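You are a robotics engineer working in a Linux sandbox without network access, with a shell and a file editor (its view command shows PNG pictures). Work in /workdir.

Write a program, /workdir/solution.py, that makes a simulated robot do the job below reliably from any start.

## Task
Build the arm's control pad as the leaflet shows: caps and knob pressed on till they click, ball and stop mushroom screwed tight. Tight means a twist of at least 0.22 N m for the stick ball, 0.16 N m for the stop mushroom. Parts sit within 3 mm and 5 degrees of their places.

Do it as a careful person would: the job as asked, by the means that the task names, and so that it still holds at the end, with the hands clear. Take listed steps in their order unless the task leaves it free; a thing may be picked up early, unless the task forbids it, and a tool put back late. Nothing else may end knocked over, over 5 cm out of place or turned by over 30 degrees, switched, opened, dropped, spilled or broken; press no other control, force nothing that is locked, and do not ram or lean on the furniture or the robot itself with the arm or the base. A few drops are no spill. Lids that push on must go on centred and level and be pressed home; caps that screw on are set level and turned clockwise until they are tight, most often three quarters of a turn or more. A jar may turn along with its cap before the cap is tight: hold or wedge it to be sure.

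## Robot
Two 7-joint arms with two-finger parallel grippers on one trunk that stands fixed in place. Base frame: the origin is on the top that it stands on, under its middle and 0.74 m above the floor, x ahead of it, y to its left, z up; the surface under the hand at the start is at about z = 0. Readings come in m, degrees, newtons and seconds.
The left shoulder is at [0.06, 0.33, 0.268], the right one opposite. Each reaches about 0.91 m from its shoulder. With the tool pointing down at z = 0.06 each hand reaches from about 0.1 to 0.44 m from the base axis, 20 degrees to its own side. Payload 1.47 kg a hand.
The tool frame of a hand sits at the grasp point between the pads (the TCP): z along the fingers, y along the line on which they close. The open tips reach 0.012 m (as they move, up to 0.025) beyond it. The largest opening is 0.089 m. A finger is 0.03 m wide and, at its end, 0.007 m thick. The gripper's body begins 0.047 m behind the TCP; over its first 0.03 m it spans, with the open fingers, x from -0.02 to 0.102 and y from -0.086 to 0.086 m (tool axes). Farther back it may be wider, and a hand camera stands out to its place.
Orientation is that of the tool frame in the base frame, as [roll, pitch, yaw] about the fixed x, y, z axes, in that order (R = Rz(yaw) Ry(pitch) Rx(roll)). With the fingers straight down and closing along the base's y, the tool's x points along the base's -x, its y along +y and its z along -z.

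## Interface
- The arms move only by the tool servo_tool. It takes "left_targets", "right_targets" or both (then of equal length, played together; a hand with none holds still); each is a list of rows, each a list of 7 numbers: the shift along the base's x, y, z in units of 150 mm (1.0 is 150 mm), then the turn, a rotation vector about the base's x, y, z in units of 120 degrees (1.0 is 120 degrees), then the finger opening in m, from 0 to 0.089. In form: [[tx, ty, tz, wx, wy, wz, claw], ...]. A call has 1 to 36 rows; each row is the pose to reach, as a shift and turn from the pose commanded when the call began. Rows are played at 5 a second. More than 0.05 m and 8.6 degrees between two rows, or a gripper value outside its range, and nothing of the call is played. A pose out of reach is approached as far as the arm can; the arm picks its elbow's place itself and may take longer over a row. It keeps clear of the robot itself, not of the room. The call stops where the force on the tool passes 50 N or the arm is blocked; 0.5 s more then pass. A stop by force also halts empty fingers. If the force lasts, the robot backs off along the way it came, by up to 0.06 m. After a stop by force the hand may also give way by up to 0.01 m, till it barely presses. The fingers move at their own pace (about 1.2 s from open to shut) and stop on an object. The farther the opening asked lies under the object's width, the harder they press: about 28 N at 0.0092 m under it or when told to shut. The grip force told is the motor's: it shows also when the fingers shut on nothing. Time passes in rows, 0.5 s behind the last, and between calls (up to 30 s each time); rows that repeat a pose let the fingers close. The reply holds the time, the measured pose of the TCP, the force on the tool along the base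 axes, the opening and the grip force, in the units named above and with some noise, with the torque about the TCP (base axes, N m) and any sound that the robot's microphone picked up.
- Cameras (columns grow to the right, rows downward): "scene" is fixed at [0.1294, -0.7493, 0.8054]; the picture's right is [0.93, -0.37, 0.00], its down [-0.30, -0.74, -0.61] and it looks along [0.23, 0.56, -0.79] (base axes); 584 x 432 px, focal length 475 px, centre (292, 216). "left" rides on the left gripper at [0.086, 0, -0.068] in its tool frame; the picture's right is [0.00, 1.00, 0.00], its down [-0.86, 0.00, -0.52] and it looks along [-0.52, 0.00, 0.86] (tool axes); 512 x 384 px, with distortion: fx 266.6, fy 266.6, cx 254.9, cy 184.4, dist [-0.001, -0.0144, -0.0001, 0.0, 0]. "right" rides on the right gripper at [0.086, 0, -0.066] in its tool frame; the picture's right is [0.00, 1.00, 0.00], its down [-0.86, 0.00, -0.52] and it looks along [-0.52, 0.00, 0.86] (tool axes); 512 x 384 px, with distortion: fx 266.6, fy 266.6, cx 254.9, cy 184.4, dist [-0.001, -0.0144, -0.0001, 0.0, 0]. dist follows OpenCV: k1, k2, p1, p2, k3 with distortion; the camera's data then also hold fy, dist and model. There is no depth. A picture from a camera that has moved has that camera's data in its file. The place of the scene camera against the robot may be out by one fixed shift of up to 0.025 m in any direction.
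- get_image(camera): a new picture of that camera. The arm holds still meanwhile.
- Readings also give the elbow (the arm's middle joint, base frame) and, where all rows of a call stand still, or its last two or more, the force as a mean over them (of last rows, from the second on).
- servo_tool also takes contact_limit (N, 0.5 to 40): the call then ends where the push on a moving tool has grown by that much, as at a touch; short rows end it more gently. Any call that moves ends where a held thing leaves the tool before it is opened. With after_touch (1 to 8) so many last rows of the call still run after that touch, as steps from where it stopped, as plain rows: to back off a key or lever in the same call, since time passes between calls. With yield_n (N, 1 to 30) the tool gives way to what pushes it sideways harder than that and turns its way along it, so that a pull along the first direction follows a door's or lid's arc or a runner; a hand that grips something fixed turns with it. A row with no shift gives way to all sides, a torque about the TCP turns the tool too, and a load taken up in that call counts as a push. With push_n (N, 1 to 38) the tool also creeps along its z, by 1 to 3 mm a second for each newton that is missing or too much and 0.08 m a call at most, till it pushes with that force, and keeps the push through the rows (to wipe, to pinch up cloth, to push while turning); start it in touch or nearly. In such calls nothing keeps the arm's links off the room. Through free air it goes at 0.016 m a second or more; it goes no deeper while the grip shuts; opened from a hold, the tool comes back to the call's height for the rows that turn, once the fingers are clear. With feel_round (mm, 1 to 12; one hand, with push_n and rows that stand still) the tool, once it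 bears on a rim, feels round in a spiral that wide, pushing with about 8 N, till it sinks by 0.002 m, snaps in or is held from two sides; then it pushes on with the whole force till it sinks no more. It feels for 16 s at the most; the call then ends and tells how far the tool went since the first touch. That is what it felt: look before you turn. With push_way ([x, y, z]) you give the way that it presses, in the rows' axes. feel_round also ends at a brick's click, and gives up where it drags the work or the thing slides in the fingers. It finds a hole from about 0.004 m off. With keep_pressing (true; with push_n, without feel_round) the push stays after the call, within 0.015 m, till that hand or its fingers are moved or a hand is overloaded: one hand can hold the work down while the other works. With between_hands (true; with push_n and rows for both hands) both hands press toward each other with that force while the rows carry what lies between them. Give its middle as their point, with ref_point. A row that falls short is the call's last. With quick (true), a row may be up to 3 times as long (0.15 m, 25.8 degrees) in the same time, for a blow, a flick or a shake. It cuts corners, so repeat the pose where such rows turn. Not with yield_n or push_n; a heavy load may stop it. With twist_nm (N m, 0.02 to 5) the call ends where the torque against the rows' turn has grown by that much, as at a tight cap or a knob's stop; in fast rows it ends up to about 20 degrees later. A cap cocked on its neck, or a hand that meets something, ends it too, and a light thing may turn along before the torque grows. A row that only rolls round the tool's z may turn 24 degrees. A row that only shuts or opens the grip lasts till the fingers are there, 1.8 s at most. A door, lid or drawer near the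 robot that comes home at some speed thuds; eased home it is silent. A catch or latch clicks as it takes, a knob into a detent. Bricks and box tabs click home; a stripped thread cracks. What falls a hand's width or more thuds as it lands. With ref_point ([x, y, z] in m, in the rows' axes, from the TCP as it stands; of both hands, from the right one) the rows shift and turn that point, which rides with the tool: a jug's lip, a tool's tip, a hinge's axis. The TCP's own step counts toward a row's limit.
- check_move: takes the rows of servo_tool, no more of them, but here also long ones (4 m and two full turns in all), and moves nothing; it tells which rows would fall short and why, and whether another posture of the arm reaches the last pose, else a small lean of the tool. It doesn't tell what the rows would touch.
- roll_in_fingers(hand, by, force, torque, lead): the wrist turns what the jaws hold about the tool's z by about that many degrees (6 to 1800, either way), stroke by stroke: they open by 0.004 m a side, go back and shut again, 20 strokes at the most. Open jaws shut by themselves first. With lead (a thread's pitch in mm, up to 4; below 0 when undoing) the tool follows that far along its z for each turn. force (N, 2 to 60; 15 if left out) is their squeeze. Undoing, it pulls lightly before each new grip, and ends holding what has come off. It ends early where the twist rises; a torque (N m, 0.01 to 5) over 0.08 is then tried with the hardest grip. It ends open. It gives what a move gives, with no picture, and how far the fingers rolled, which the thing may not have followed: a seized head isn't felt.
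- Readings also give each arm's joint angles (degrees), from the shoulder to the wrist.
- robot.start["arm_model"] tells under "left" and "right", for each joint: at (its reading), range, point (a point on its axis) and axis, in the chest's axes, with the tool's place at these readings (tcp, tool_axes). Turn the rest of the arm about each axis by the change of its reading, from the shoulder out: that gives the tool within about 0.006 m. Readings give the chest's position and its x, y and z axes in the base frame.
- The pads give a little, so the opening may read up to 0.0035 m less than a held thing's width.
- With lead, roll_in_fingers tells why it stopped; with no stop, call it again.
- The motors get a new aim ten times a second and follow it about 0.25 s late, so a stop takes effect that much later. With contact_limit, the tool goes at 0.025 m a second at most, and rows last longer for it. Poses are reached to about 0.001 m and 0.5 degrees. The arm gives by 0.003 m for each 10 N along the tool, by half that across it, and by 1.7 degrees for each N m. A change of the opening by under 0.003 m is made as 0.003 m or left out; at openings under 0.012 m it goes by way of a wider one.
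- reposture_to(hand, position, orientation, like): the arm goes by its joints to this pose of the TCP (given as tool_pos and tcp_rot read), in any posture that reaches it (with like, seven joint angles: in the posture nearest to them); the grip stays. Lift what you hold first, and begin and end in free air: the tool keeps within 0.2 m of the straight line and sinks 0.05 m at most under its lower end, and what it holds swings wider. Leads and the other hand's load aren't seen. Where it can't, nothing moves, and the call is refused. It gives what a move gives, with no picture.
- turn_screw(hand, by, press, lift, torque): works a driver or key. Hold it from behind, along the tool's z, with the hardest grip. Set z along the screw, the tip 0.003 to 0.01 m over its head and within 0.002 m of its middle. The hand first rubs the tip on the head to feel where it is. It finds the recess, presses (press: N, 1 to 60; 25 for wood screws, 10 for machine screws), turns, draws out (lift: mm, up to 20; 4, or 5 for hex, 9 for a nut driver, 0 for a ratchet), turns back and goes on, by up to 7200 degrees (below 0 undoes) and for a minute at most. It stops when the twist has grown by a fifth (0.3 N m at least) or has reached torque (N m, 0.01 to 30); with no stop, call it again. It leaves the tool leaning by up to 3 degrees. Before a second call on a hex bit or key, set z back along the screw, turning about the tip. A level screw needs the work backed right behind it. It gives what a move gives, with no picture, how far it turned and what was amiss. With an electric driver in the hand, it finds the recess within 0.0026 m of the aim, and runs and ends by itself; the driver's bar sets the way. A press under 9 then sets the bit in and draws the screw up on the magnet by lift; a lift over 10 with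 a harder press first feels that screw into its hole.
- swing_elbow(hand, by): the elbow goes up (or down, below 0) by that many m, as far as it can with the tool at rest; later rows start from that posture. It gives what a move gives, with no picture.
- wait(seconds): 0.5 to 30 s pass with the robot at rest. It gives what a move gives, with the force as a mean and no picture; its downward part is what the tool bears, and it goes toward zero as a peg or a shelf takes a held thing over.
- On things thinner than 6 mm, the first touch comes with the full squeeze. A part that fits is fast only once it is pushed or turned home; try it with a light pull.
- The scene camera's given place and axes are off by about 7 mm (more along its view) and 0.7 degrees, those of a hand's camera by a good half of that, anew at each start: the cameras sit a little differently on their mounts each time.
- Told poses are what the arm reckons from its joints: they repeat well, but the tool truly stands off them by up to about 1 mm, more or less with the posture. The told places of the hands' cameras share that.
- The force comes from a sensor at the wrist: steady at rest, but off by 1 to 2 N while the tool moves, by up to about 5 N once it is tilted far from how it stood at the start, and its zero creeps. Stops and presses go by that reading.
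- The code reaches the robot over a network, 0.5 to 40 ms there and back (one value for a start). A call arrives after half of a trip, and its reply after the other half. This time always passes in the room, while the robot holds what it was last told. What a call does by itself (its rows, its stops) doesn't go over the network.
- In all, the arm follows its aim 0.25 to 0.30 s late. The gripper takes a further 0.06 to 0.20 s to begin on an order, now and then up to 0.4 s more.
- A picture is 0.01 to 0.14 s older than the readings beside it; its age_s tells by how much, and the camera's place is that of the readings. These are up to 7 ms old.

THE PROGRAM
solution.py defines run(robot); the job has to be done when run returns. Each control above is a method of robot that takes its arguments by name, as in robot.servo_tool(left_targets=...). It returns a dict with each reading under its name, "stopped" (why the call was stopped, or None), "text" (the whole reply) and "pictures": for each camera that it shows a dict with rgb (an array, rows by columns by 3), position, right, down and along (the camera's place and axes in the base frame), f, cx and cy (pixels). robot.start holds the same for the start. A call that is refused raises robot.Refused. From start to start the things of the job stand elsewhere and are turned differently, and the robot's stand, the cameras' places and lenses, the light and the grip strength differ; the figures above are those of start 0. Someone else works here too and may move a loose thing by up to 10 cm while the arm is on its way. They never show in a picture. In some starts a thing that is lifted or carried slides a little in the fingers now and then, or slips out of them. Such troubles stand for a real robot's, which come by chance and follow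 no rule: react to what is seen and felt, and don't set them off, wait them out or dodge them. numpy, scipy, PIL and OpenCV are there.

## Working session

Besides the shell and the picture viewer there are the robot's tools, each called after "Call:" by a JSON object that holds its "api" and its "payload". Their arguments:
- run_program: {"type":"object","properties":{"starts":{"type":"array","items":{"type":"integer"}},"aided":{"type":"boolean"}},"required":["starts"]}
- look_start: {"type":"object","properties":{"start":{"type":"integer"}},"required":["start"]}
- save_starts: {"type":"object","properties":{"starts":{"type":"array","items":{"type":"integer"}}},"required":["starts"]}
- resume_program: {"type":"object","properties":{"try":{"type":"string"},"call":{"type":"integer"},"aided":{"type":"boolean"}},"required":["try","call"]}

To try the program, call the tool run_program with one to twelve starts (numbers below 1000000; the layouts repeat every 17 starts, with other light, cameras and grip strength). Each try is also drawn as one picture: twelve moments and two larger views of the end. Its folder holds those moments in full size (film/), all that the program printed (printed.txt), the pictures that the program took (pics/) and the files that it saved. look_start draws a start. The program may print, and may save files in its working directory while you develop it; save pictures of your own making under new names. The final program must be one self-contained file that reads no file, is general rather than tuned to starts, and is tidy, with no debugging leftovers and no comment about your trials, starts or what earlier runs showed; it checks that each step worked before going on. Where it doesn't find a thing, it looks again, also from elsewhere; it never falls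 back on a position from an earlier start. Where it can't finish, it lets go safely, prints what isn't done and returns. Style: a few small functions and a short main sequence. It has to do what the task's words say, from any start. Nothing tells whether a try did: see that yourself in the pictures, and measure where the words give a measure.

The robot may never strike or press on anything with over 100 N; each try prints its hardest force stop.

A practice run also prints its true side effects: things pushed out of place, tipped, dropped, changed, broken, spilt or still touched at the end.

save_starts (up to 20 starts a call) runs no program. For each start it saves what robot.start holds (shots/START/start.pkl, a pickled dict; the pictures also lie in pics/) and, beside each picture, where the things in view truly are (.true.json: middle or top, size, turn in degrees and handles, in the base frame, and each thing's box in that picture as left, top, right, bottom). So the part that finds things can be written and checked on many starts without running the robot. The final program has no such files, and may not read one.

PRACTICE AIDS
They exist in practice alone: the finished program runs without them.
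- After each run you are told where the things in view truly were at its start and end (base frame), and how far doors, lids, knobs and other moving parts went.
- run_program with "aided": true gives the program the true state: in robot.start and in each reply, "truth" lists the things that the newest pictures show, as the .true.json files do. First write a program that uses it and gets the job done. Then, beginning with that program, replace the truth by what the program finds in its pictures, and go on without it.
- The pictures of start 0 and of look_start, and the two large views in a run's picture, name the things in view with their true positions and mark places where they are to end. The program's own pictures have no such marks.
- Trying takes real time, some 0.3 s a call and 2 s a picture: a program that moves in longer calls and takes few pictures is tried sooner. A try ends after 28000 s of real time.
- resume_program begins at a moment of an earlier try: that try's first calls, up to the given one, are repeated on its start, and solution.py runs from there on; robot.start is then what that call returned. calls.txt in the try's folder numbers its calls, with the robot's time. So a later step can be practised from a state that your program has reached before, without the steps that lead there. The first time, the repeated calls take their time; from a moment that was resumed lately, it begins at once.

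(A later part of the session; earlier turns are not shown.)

```bash
cd /workdir; cat src/h_pick.py src/i_place.py src/z_main.py src/dev.py
```

```text
# ---------------------------------------------------------------- taking a part

Grip = namedtuple("Grip", "roll lean shift spare")
Held = namedtuple("Held", "kind grip foot gap")


def grip_pose(arm, kind, place, grip, rise=0.0):
    """The pose in which the fingers have a standing part between them, or so much higher along the fingers."""
    heading = unit(bearing(place - arm.base) + grip.roll)
    cos, sin = unit(grip.lean)
    back = tip_reach(kind.width) + rise / cos
    point = np.r_[place - heading * (back * sin + grip.shift), max(kind.tips, 2 + 15 * abs(sin)) + back * cos]
    return arm.pose_at(point, grip.roll + (bearing(place - arm.base) - bearing(point[:2] - arm.base) + 180) % 360 - 180, grip.lean)


def hover_pose(arm, kind, place, grip):
    return grip_pose(arm, kind, place, grip, TRAVEL - grip_pose(arm, kind, place, grip).height)


def grip_room(arm, bench, kind, place, grip):
    path = [grip_pose(arm, kind, place, grip, rise).cartesian(arm.base) for rise in (0, 15, 40)]
    points = np.vstack([swept(path, kind.width + spare) for spare in (0, grip.spare)])
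    return min(bench.clearance(points, place), distance(points, ROBOT_PILLARS), spacing(points, MAST))


def grips(arm, bench, part):
    """Ways to take a part, the best first. Close to the arm's base or to something tall the fingers have to lean."""
    def in_reach(grip):
        wrist, _ = grip_pose(arm, part.kind, part.place, grip).cartesian(arm.base, back=240)
        return nearest < np.linalg.norm(wrist[:2] - arm.base) < 700 and not any(
            np.linalg.norm(place - part.place) < 10 and np.allclose(failed[:3], grip[:3], atol=4) for place, failed in bench.blocked)

    slants = ((0, 0), (10, 0), (0, 7), (15, 0), (10, 7), (20, 0), (15, 7), (25, 0), (20, 7), (25, 7))
    for nearest, (lean, shift) in product((207, 165), slants):
        if (15 + shift) * unit(lean)[1] > part.kind.height - 6.2:
            continue
        options = {Grip(roll, lean * way, shift * way, spare) for roll in range(30, 331, 10) for way in (1, -1) for spare in (22, 16, 10)}
        rooms = {grip: grip_room(arm, bench, part.kind, part.place, grip) for grip in options if in_reach(grip)}
        merits = {grip: min(room, 20) + 0.6 * grip.spare - 0.03 * abs(grip.roll - 180) for grip, room in rooms.items() if room > 1.5}
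        given = []
        for grip in sorted(merits, key=merits.get, reverse=True):
            if len(given) < 3 and all(abs(grip.roll - roll) > 45 for roll in given):
                given.append(grip.roll)
                yield grip


def hover(arm, bench, part):
    """Goes over a part with open fingers. Gives the grip that it is ready for, or None if the arm has none."""
    for grip in grips(arm, bench, part):
        poses = [make(arm, part.kind, part.place, grip) for make in (hover_pose, grip_pose)]
        if any(map(len, postures(arm, *poses))):
            park(arm.other, bench)
            arm.grip(part.kind.width + grip.spare)
            if travel(arm, bench, *poses):
                return grip
    return None


def seen_again(arm, bench, part, grip):
    """The part as the camera shows it now, provided that the grip still suits it."""
    bench.forget(part)
    there = [seen for seen in see_parts(arm.look(), bench, part) if np.linalg.norm(seen.place - part.place) < 10]
    if not there or there[0].kind is not part.kind:
        bench.doubt(part.place)
        raise Trouble(f"the {part.kind.name} is not where it was seen")
    if grip_room(arm, bench, part.kind, there[0].place, grip) < 1:
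        raise Trouble(f"something is in the way beside the {part.kind.name}")
    return there[0]


def take(arm, bench, part, grip):
    """Grips the part from the hovering pose, notes how it sits in the fingers, and lifts it."""
    kind = part.kind
    for rise, care in ((36, {}), (0, {"step": 4, "contact_limit": 5})):
        part = seen_again(arm, bench, part, grip)
        point, axes = grip_pose(arm, kind, part.place, grip, rise).cartesian(arm.base)
        if not arm.move(point, axes, **care) or np.linalg.norm(arm.at - point) > 3:
            bench.blocked.append((part.place, grip))
            raise Trouble(f"the fingers did not get down beside the {kind.name}")
    arm.grip(kind.width - 15)
    bench.forget(part)
    if abs(arm.gap - kind.width) > 3.5:
        arm.grip(kind.width + grip.spare)
        bench.doubt(part.place)
        raise Trouble(f"the fingers did not shut on the {kind.name}")
    arm.held = Held(kind, grip, (np.r_[part.place, 0] - arm.at) @ arm.axes * [1, 0, 1], arm.gap)
    lift(arm)


def lift(arm):
    """Draws the hand back along its fingers, up to the height at which it travels."""
    if arm.aim[2] < TRAVEL - 5 and not arm.shift(arm.aim_axes[:, 2] * (TRAVEL - arm.aim[2]) / arm.aim_axes[2, 2]):
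        raise Trouble(f"the {arm.side} hand was stopped on its way up ({arm.stopped})")


def let_go(arm, spare):
    kind, arm.held = arm.held.kind, None
    arm.grip(kind.width + spare)


def free_spots(arm, bench):
    """Spots with room all round that this arm and the console's arm both reach with ease, the nearest first."""
    spots = [spot[:2] for spot in bench.spots(55) if spot[0] > 160 and bench.frame.from_base(spot)[1] > -240
             and all(250 < np.linalg.norm(spot[:2] - base) < 620 for base in (arm.base, bench.near_base()))]
    return sorted(spots, key=lambda spot: np.linalg.norm(spot - arm.at[:2]) + np.linalg.norm(spot - bench.frame[:2])
                  - 8 * min(bench.clearance([*spot, 0]), 90))


def set_down(arm, bench):
    """Stands the held part on a free spot."""
    kind, grip = arm.held[:2]
    for spot, roll in product(free_spots(arm, bench)[:30:2], (grip.roll, 180, 90, 270)):
        poses = [grip_pose(arm, kind, spot, grip._replace(roll=roll), rise) for rise in (TRAVEL - 25, 36, 0)]
        if grip_room(arm, bench, kind, spot, grip._replace(roll=roll)) > 12 and travel(arm, bench, *poses):
            arm.move(*poses[1].cartesian(arm.base))
            if arm.shift((6 - foot_of(arm)[2]) * UP, step=4, contact_limit=5):
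                arm.shift(-12 * UP, step=1.0, contact_limit=2.5)
                bench.parts.append(Part(kind, foot_of(arm)[:2], 0.5))
                let_go(arm, 16)
                return lift(arm)
            lift(arm)
    raise Trouble(f"there is no free spot for the {kind.name}")


def take_any(main, bench, parts):
    """Takes the first of the parts for which one of the arms has a grip. Gives that arm."""
    for part, arm in product(parts, (main, main.other)):
        if grip := hover(arm, bench, part):
            take(arm, bench, part, grip)
            return arm
    bench.forget(parts[0])
    bench.doubt(parts[0].place)
    raise Trouble(f"the {parts[0].kind.name} is out of reach")


def fetch(main, bench, kind):
    """Takes a part of this kind with the fingers straight down. If need be, the part
    is first brought to a better spot, or its neighbours are."""
    for _ in range(4):
        part = search(main, bench, kind)
        crowd = [other for other in bench.parts if 12 < np.linalg.norm(other.place - part.place) < 80]
        arm = take_any(main, bench, [part, *crowd])
        if arm is main and arm.held.kind is kind and arm.held.grip.lean == arm.held.grip.shift == 0:
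            return
        set_down(arm, bench)
    raise Trouble(f"the {kind.name} cannot be taken from straight above")


# ---------------------------------------------------------------- fitting a part

def post_point(bench, post, height):
    return bench.frame.to_base([*POSTS[post], height])


def foot_of(arm):
    return arm.at + arm.axes @ arm.held.foot


def go_over(arm, bench, post):
    """Takes the hand over a post, with the camera toward the labels, and finds the console anew."""
    for _ in range(3):
        point = post_point(bench, post, TRAVEL)
        heading = bench.frame.yaw + (0 if POSTS[post][0] >= 0 else 180)
        rolls = [(heading + turn - bearing(point[:2] - arm.base)) % 360 for turn in (0, 180)]
        goals = [arm.pose_at(point, roll) for roll in rolls if 20 < roll < 340]
        if not any(travel(arm, bench, goal, goal._replace(height=62)) for goal in goals):
            break
        view = arm.look()
        bench.frame = locate_console(view, bench.frame) or bench.frame
        if np.linalg.norm(post_point(bench, post, TRAVEL) - point) < 10:
            return view
    raise Trouble(f"the hand does not get over the {post} post")


def check_hold(arm, view):
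    kind, _, foot, gap = arm.held
    due = view.tool + view.tool_axes @ foot
    foot, _, share = fit_part(view, kind, due, np.eye(3), own_fingers(view), 8, (5, 5, 0.01, 0.01))
    least, most = (0.2, 3.0) if kind is SLEEVE else (0.55, 1.6)
    if abs(arm.gap - gap) > 1.5 or share < least or np.linalg.norm(foot - due) > most:
        raise Trouble(f"the {kind.name} has moved in the fingers")
    if kind is not SLEEVE:
        arm.held = arm.held._replace(foot=(foot - view.tool) @ view.tool_axes)


def slip_on(arm, bench, post):
    """Lowers the part onto its post till it rests there: with a few newtons, and giving way to what pushes it sideways."""
    kind = arm.held.kind
    for rise in (9, 4, 1.2):
        arm.shift(post_point(bench, post, kind.rim + rise) - foot_of(arm))
    rest = arm.force
    for _ in range(12 + int(kind.rim - kind.seat) // 2):
        height, push = foot_of(arm)[2], arm.force - rest
        if height < kind.seat + 1:
            return
        if kind.seat + 4 < height < kind.rim - 3 and push[2] < 1:
            arm.shift((kind.seat + 2 - height) * UP, step=1.0, contact_limit=4)
        else:
            arm.shift([*0.2 * push[:2], np.clip((push[2] - 5) / 2.4, -1.5, 0.5)])
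    raise Trouble(f"the {kind.name} does not go onto the {post} post")


def clicks(arm, force):
    arm.hold(8, push_n=force)
    arm.shift(force / 2.4 * UP)
    arm.sync()
    return arm.clicked


def press(arm, kind):
    """Pushes the part home till it clicks: in the grip, and if that is too little, with the shut fingertips."""
    clicks(arm, 12)
    let_go(arm, 10)
    if not arm.clicked:
        arm.move(np.r_[arm.aim[:2], kind.seat + kind.height + tip_reach(0) + 4])
        arm.grip(0)
        arm.shift(-10 * UP, step=1.0, contact_limit=3)
    return arm.clicked or any(clicks(arm, force) for force in (20, 25, 30))


def screw(arm):
    """Turns the part down its thread and tightens it. Tells whether it then bears the twist asked for."""
    kind, (pitch, tight) = arm.held.kind, THREADS[arm.held.kind]
    arm.held = None
    for _ in range(4):
        arm.note(arm.robot.roll_in_fingers(hand=arm.side, by=1800, force=15, torque=0.12, lead=pitch))
        arm.sync()
        arm.opening = kind.width + 12
        if "twist" in (arm.stopped or "") and twist(arm, kind, 1.45 * tight) > 1.1 * tight:
            return True
    return False


def twist(arm, kind, enough):
    """Turns on in small steps with the hardest grip. Gives the twist that the wrist felt at least twice."""
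    arm.move(*arm.pose()._replace(roll=190, lean=0).cartesian(arm.base))
    rest, felt = arm.torque[2], [0, 0]
    arm.grip(kind.width - 15)
    while len(felt) < 20 and sorted(felt)[-2] < enough:
        arm.move(arm.aim, turn_z(-4) @ arm.aim_axes, twist_nm=5)
        felt.append(arm.torque[2] - rest)
    arm.grip(kind.width + 12)
    return sorted(felt)[-2]


def fasten(arm):
    """Leaves the part fast on its post and lifts the hand. Tells whether the part clicked or got tight as it should."""
    kind, fast = arm.held.kind, True
    if kind in THREADS:
        fast = screw(arm)
    elif kind is KNOB or kind in CAPS.values():
        fast = press(arm, kind)
    else:
        let_go(arm, 10)
    lift(arm)
    return fast


def sits_on(arm, bench, kind, post):
    """Looks whether the part is on its post. The sleeve shows only as a bright rim before the dark disc."""
    view, due = go_over(arm, bench, post), post_point(bench, post, kind.home)
    if kind is SLEEVE:
        rim, disc = (np.percentile(view.sample(view.project(due + circle(*ring))[None]).mean(-1), 25) for ring in ((7, 20.5), (16, -10)))
        return rim > 2.5 * disc
    foot, _, share = fit_part(view, kind, due, np.eye(3), own_fingers(view), 6, (5, 5, 0.01, 0.01))
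    return share > 0.52 and np.linalg.norm(foot - due) < 3.5


def grip_on_post(arm, bench, kind, post):
    reach = kind.tips + tip_reach(kind.width)
    arm.grip(kind.width + 10)
    if not arm.move(post_point(bench, post, kind.seat + reach), step=4, contact_limit=5):
        raise Trouble(f"the fingers did not get down beside the {kind.name}")
    arm.grip(kind.width - 15)
    arm.held = Held(kind, Grip(arm.pose().roll, 0, 0, 10), reach * UP, arm.gap)


# ---------------------------------------------------------------- the job

def recover(arm, bench):
    """Lifts the hand clear and stands what it still holds on the table."""
    arm.sync()
    if arm.held and arm.gap < arm.held.gap - 5:
        arm.held = None
        bench.doubt(arm.at[:2])
    lift(arm)
    if arm.held:
        set_down(arm, bench)


def do_step(arm, bench, kind, post):
    """Brings a part onto its post and makes it fast. A part that has stayed on the post is made fast there."""
    at_post = False
    for _ in range(10):
        try:
            for each in (arm, arm.other):
                recover(each, bench)
            if at_post := at_post and sits_on(arm, bench, kind, post):
                grip_on_post(arm, bench, kind, post)
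            else:
                fetch(arm, bench, kind)
                check_hold(arm, go_over(arm, bench, post))
                at_post, arm.clicked = True, False
                slip_on(arm, bench, post)
            if fasten(arm) and sits_on(arm, bench, kind, post):
                return
            raise Trouble(f"the {kind.name} is not home yet")
        except Trouble as trouble:
            print(f"Trying again: {trouble}.")
    raise Hopeless(f"the {kind.name} does not get home on the {post} post")


def stand_clear(arm, bench):
    """Lets go of what the hand still holds, without dropping it, and raises the hand."""
    with suppress(Trouble, arm.robot.Refused):
        recover(arm, bench)
    with suppress(Trouble, arm.robot.Refused):
        if arm.held:
            arm.shift(-arm.aim[2] * UP, step=4, contact_limit=4)
            let_go(arm, 16)
        if arm.aim[2] < 200:
            arm.shift((200 - arm.aim[2]) * UP)


def run(robot):
    arms, bench, steps = [Arm(robot, side) for side in BASES], None, list(STEPS)
    arms[0].other, arms[1].other = arms[::-1]
    try:
        arm, bench = survey(robot, arms)
        while steps:
            do_step(arm, bench, *steps[0])
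            del steps[0]
        print("The control pad is built.")
    except (Hopeless, robot.Refused) as reason:
        print(f"Stopped: {reason}. Not done:", ", ".join(f"{kind.name} on {post}" for kind, post in steps))
    for arm in arms if bench else ():
        stand_clear(arm, bench)cat: src/dev.py: No such file or directory
```

```bash
cd /workdir; cat dev.py sh.sh tr.sh tmp/common.py tmp/fake.py tmp/t24.py tmp/sub.py; ls runs/037_start212; cat runs/037_start212/printed.txt | head -50
```

```text
# ======== dev wrapper
import pickle as _pk, traceback as _tb, time as _time
np.set_printoptions(suppress=True, precision=2, linewidth=170)
_run, _look, _note, LOG, STATE, TRACE = run, Arm.look, Arm.note, [], {}, []
TIMES = {}
def _stack(skip=2):
    return "/".join([f.name for f in _tb.extract_stack()[:-skip] if f.name not in ("run", "<module>", "g", "play", "move", "<genexpr>", "do_step", "_lk", "_fp", "_ds", "main", "_run_code", "_run_module_as_main", "mount_part", "slip_on", "hold", "shift", "travel", "route", "swing", "_ds")][-3:])
def T(*a): TRACE.append(" ".join(str(x) for x in a))
def print(*a):
    import builtins; builtins.print(STATE.get("n"), *a); T("PRINT", *a)
class _Spy:
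    def __init__(s, robot): s.r = robot; s.n = 0
    def __getattr__(s, k):
        f = getattr(s.r, k)
        if k in ("start", "Refused"): return f
        def g(**kw):
            t0 = _time.time()
            try: r = f(**kw)
            except s.r.Refused as e: print("refused", k, str(e)[:60], np.round(kw.get("like", 0)), np.round(kw.get("position", 0), 3), "from", np.round(STATE["last"][kw.get("hand", "left") + "_joint angles"])); s.n += 1; raise
            TIMES[k] = TIMES.get(k, 0) + np.array([1, _time.time() - t0]); s.n += 1; STATE["last"] = r; STATE["n"] = s.n
            if r.get("time_s", 0) > 1750: raise RuntimeError("dev time guard")
            if k == "check_move":
                if "every row is in reach" not in r["text"]: T(s.n, "?", _stack(1), r["text"].split("(", 1)[-1][:50])
            elif k != "get_image":
                side = kw.get("hand") or ("left" if "left_targets" in kw else "right"); a = STATE.get(side); b = STATE.get("bench")
                R = Rotation.from_euler("xyz", r[side + "_tcp_rot"], degrees=True).as_matrix(); p = np.array(r[side + "_tool_pos"]) * 1000
                if a and a.held: p = p + R @ a.held.foot
                if b and b.frame: p = b.frame.from_base(p)
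                heard = [x for x in r["text"].split("\n") if "heard" in x or "leant" in x or "left the" in x]
                T(s.n, f"{r['time_s']:.0f}", side[0], _stack(1), "F" if a and a.held else "T", p.round(1), "f", (np.array(r[side + "_wrist_force"]) @ R * [1, 1, -1]).round(1), "tz", round(r[side + "_ft_torque"][2], 2),
                  "g", round(r[side + "_finger_gap"] * 1000, 1), "tilt", round(np.degrees(np.arccos(min(1, -R[2, 2]))), 1), *[f"{x[:7]}={y}" for x, y in kw.items() if "targets" not in x and x not in ("hand", "position", "orientation", "like")], (r["stopped"] or "").replace(side + " hand", "").replace("the force on the tool changed", "touch").replace("stopped in ", "")[:70], *heard,
                  " | ".join(x for x in r["text"].split("\n") if not x.startswith(("left_", "right_", "time_s", "chest", "truth", "heard", "stopped")))[:300])
                if k == "reposture_to":
                    dj = np.array(r[side + "_joint angles"]) - kw["like"]; T("      J", np.round(r[side + "_joint angles"]), "off", (np.array(r[side + "_tool_pos"]) - kw["position"]) * 1000)
                    if abs(dj).max() > 25 and not r["stopped"]: print("posture differs", np.round(kw["like"]), dj.round())
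                if any(w in r["text"] for w in ("leant", "thud", "crack", "left the tool")): print(">", heard[:1], "at", p.round())
            return r
        return g
def _lk(self):
    v = _look(self); r = STATE["last"]
    p = dict(r["pictures"][self.side]); p["rgb"] = cv2.imencode(".png", p["rgb"])[1]
    LOG.append(dict(picture=p, tool=v.tool, tool_axes=v.tool_axes, gap=v.gap, truth=r.get("truth"), side=self.side, call=STATE["n"], tag=_stack(),
                    extra=dict(frame=tuple(STATE["bench"].frame or ()), step=STATE.get("step"), leaflet=tuple(STATE["bench"].leaflet), held=self.held and (self.held.kind.name, self.held.foot))))
    T(STATE["n"], "LOOK", len(LOG) - 1, LOG[-1]["tag"])
    return v
Arm.look = _lk
_binit, _ainit, _fit, _step = Bench.__init__, Arm.__init__, fit_part, do_step
def _bi(self, *a):
    _binit(self, *a)
    if "find_console" in _stack(1): STATE["bench"] = self
def _ai(self, *a): _ainit(self, *a); STATE[self.side] = self
def _fp(view, kind, foot, *a):
    out = _fit(view, kind, foot, *a)
    if "judge" not in _stack(1): T("   FIT", _stack(1), kind.name, "shift(tool)", ((out[0] - foot) @ view.tool_axes).round(2), "in tool", ((out[0] - view.tool) @ view.tool_axes).round(2), "tilt", round(np.degrees(np.arccos(min(1, out[1][2, 2]))), 1), "share", round(out[2], 2))
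    return out
def _ds(arm, bench, kind, post):
    STATE["step"] = (kind.name, post); T("==== STEP", kind.name, post, np.array(bench.frame)); return _step(arm, bench, kind, post)
Bench.__init__, Arm.__init__, fit_part, do_step = _bi, _ai, _fp, _ds
def run(robot):
    t0 = _time.time()
    try: _run(_Spy(robot))
    except Exception: print(_tb.format_exc()[-300:])
    _pk.dump(dict(views=LOG, frame=tuple(STATE["bench"].frame or ()), mounts={s: STATE[s].mount for s in BASES if s in STATE}), open("log.pkl", "wb"))
    open("trace.txt", "w").write("\n".join(TRACE) + "\n")
    print({k: v.round().tolist() for k, v in TIMES.items()}, "cpu", round(_time.process_time()), "pictures", len(LOG), "real", round(_time.time() - t0), "sim", round(STATE["last"].get("time_s", 0)))
def _watch(name):
    f = globals()[name]
    def g(*a):
        r = f(*a)
        T("   RESULT", name, r)
        if not r: print("!!", name, "failed", STATE.get("step"))
        return r
    globals()[name] = g
for _n in ("fasten", "sits_on"): _watch(_n)
#!/bin/bash
awk -v a=$2 -v b=$3 '{ if ($1+0>0) n=$1+0; if (n>=a && n<=b) print }' /workdir/runs/$1/trace.txt | sed 's/[a-z]* joints allow.*]//' | cut -c1-${4:-160}
#!/bin/bash
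grep -E "${2:-STEP|PRINT|FIT|press|screw|tighten|ease}" /workdir/runs/$1/trace.txt | sed 's/contact=/c/; s/tilt /t/; s/[a-z]* joints allow.*]//' | cut -c1-${3:-150}
import pickle,json,time,glob,sys
exec(''.join(open(f).read() for f in sorted(glob.glob('/workdir/src/*.py'))))
np.set_printoptions(suppress=True,precision=2,linewidth=190)
def load(run):
    d=pickle.load(open(glob.glob(f'/workdir/runs/{run}*/log.pkl')[0],'rb')); out=[]
    for e in d['views']:
        p=dict(e['picture']); p['rgb']=cv2.imdecode(p['rgb'],1)
        v=View(p,e['tool'],e['tool_axes'],e['gap']).mounted(d['mounts'][e['side']]); v.truth=e['truth']; v.tag=e['tag']; v.call=e['call']; v.side=e['side']; v.extra=e.get('extra'); out.append(v)
    return out,Frame(*d['frame'])
def bgr(v): return v.rgb.astype(np.uint8)[...,::-1].copy()
def sheet(ims,cols,out='/workdir/tmp/a.png',scale=1):
    ims=[cv2.resize(i,None,fx=scale,fy=scale,interpolation=cv2.INTER_AREA if scale<1 else cv2.INTER_CUBIC) for i in ims]
    while len(ims)%cols: ims.append(ims[0]*0)
    cv2.imwrite(out,np.vstack([np.hstack(ims[i:i+cols]) for i in range(0,len(ims),cols)]))
RUNS=['025_start0','027_start5','027_start16','029_start2','029_start3','029_start4','029_start6','029_start7','029_start12']
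def truths(V):
    T={}
    for v in V:
        for t in v.truth or []:
            if t['size'][0]<0.06: T[tuple(t['centre'])]=t['name'].split()[1]
    return [(n,np.array(c)*1000) for c,n in T.items()]
def top_colour(v,f):
    px=v.project(f.to_base(grid(HALF-10,5.0)+[0,0,TOP])); c=v.sample(px)[v.inside(px)&(px[...,1]<230)]
    return np.median(c,0) if len(c)>300 else None
def mkbench(V,f):
    b=Bench(f); W=[v for v in V if 'calib' in v.tag]
    b.leaflet=Frame(*V[-1].extra['leaflet']) if V[-1].extra and 'leaflet' in V[-1].extra else find_leaflet(W,f) if W else Frame(*f.to_base([0,200,0])[:2],f.yaw)
    return b
KINDN={k.name:k for k in KINDS}
def cases(what):
    for c in pickle.load(open('/workdir/tmp/cases.pkl','rb')):
        if c['what']==what:
            v=View.__new__(View); v.__dict__.update(c['view']); v.rgb=v.rgb.astype(np.float32); B=Bench(Frame(*c['frame'])); B.leaflet=Frame(*c['leaflet'])
            yield c,v,KINDN[c['kind']],B
exec(open('tmp/common.py').read())
class Fake:
    class Refused(Exception): pass
    def __init__(s,n):
        s.start=pickle.load(open(f'shots/{n}/start.pkl','rb')); s.r={k:v for k,v in s.start.items() if k!='pictures'}; s.legs=[]
    def reposture_to(s,hand,position,orientation,like):
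        s.legs.append((hand,np.array(s.r[hand+'_joint angles']),np.array(like)))
        s.r[hand+'_tool_pos']=position; s.r[hand+'_tcp_rot']=orientation; s.r[hand+'_joint angles']=like; return s.r
def world(n):
    R=Fake(n); arms=[Arm(R,s) for s in BASES]; arms[0].other,arms[1].other=arms[::-1]
    T={}
    for m in range(n%17,37,17):
        for g in glob.glob(f'shots/{m}/pics/*.true.json'):
            d=json.load(open(g))
            for t in (d if isinstance(d,list) else d['things']): T[t['name'],round(t['centre'][0]*50),round(t['centre'][1]*50)]=t
    T=list({(t['name'],*t['centre']):t for t in T.values()}.values())
    c=[t for t in T if 'console' in t['name']][0]; f=Frame(c['centre'][0]*1000,c['centre'][1]*1000,c['yaw']); B=Bench(f)
    K={'ring':RING,'disc':DISC,'sleeve':SLEEVE,'collar':COLLAR,'cap':CAPS['HOME'],'ball':BALL,'mushroom':MUSHROOM,'knob':KNOB}
    B.parts=[Part(K[t['name'].split()[-1]],np.array(t['centre'][:2])*1000,1) for t in T if t is not c and t['name'].split()[-1] in K]
    B.parts=distinct(B.parts)
    arms.sort(key=lambda a:np.linalg.norm(a.base-f[:2]))
    return R,arms,B
exec(open('tmp/fake.py').read())
import multiprocessing as mp
def _grip(s,o): s.opening=s.gap=float(o)
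Arm.grip=_grip
def _mv(s,point,axes=None,**k):
    s.aim=s.at=np.array(point); s.aim_axes=s.axes=s.aim_axes if axes is None else axes
    for sw in (round(s.joints[2]),0,30,-30,55,-55):
        j=s.chain.solve(s.pose(),sw)
        if j is not None: s.joints=j; break
    r=s.robot.r; r[s.side+'_joint angles']=s.joints
    return True
Arm.move=_mv
NOTES=[]
def take(arm,bench,part,grip):
    bench.forget(part); arm.gap=part.kind.width; pt,ax=grip_pose(arm,part.kind,part.place,grip).cartesian(arm.base)
    arm.held=Held(part.kind,grip,(np.r_[part.place,0]-pt)@ax,0)
    if grip.lean or grip.shift or arm.base is not bench.near_base() or abs(arm.joints[2])>5: NOTES.append(f"{arm.side[0]}:{part.kind.name}{part.place.round()} r{np.linalg.norm(part.place-arm.base):.0f} {tuple(grip)} sw{arm.joints[2]:.0f}")
Arm.check_held=lambda s:None
def search(main,bench,kind): return [p for p in bench.parts if p.kind is kind][0]
def one(n):
    NOTES.clear(); t=time.time(); R,(a,h),B=world(n%17); rng=np.random.default_rng(n)
    if n>=17:
        K=[p.kind for p in B.parts]; B.parts=[]
        for k in K:
            while True:
                p=B.frame.to_base([rng.uniform(-450,400),rng.uniform(-310,250),0])
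                if np.linalg.norm(p[:2]-B.frame[:2])<rng.uniform(250,520) and B.clearance(p)>k.radius+18 and distance(p[None],ROBOT_PILLARS)>k.radius+15 and p[0]>0: break
            B.parts.append(Part(k,p[:2],1))
    try:
        park(h,B); c=0
        for roll in (45,135,225,315):
            for z in (220,130): c+=travel(a,B,viewing(a,B.frame.to_base([0,-15,TOP]),z,roll))
        NOTES.append(f'cal{c}')
    except Trouble as e: NOTES.append('!!'+str(e))
    for k,post in zip([p.kind for p in B.parts],cycle(POSTS)):
        p0=search(a,B,k).place
        try:
            fetch(a,B,k); point=post_point(B,post,TRAVEL); heading=B.frame.yaw+(0 if POSTS[post][0]>=0 else 180)
            rolls=[(heading+turn-bearing(point[:2]-a.base))%360 for turn in (0,180)]
            if not any(travel(a,B,g,g._replace(height=62)) for g in [a.pose_at(point,r) for r in rolls if 20<r<340]): NOTES.append('!!post '+post)
        except Trouble as e: NOTES.append('!!'+str(e)+str([(p.round(),B.frame.from_base([*p,0])[:2].round()) for p in [p0]]))
        a.held=h.held=None
    return f"{n} {a.side} legs {len(R.legs)} cpu {time.time()-t:.0f} "+' | '.join(NOTES)
if __name__=='__main__':
    with mp.Pool() as P:
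        for s in P.imap(one,eval(sys.argv[1])): print(s,flush=True)
def sub(f,*pairs):
    f='/workdir/'+f; s=open(f).read()
    for a,b in pairs:
        if isinstance(a,tuple): i=s.index(a[0]); j=s.index(a[1],i) if a[1] else len(s); s=s[:i]+b+s[j:]
        else: assert a in s,(f,a); s=s.replace(a,b)
    open(f,'w').write(s)
calls.txt
film
film.png
log.pkl
pics
printed.txt
solution.py
trace.txt
154 Trying again: the fingers did not get down beside the ring.
159 Trying again: the ring is out of reach.
254 Trying again: something is in the way beside the ring.
259 Trying again: the ring is out of reach.
294 Trying again: something is in the way beside the ring.
299 Trying again: the ring is out of reach.
334 Trying again: something is in the way beside the ring.
339 Trying again: the ring is out of reach.
375 Trying again: something is in the way beside the ring.
380 Trying again: the ring is out of reach.
380 Stopped: the ring does not get home on the TURN post. Not done: ring on TURN, white cap on HOME, purple cap on SLOW, green cap on GRIP, amber cap on DROP, blue cap on TURN, knob on SPEED, collar on STOP, mushroom on STOP, dust disc on MOVE, sleeve on MOVE, ball on MOVE
381 {'get_image': [71.0, 104.0], 'reposture_to': [151.0, 298.0], 'servo_tool': [159.0, 353.0]} cpu 189 pictures 70 real 1126 sim 640
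```

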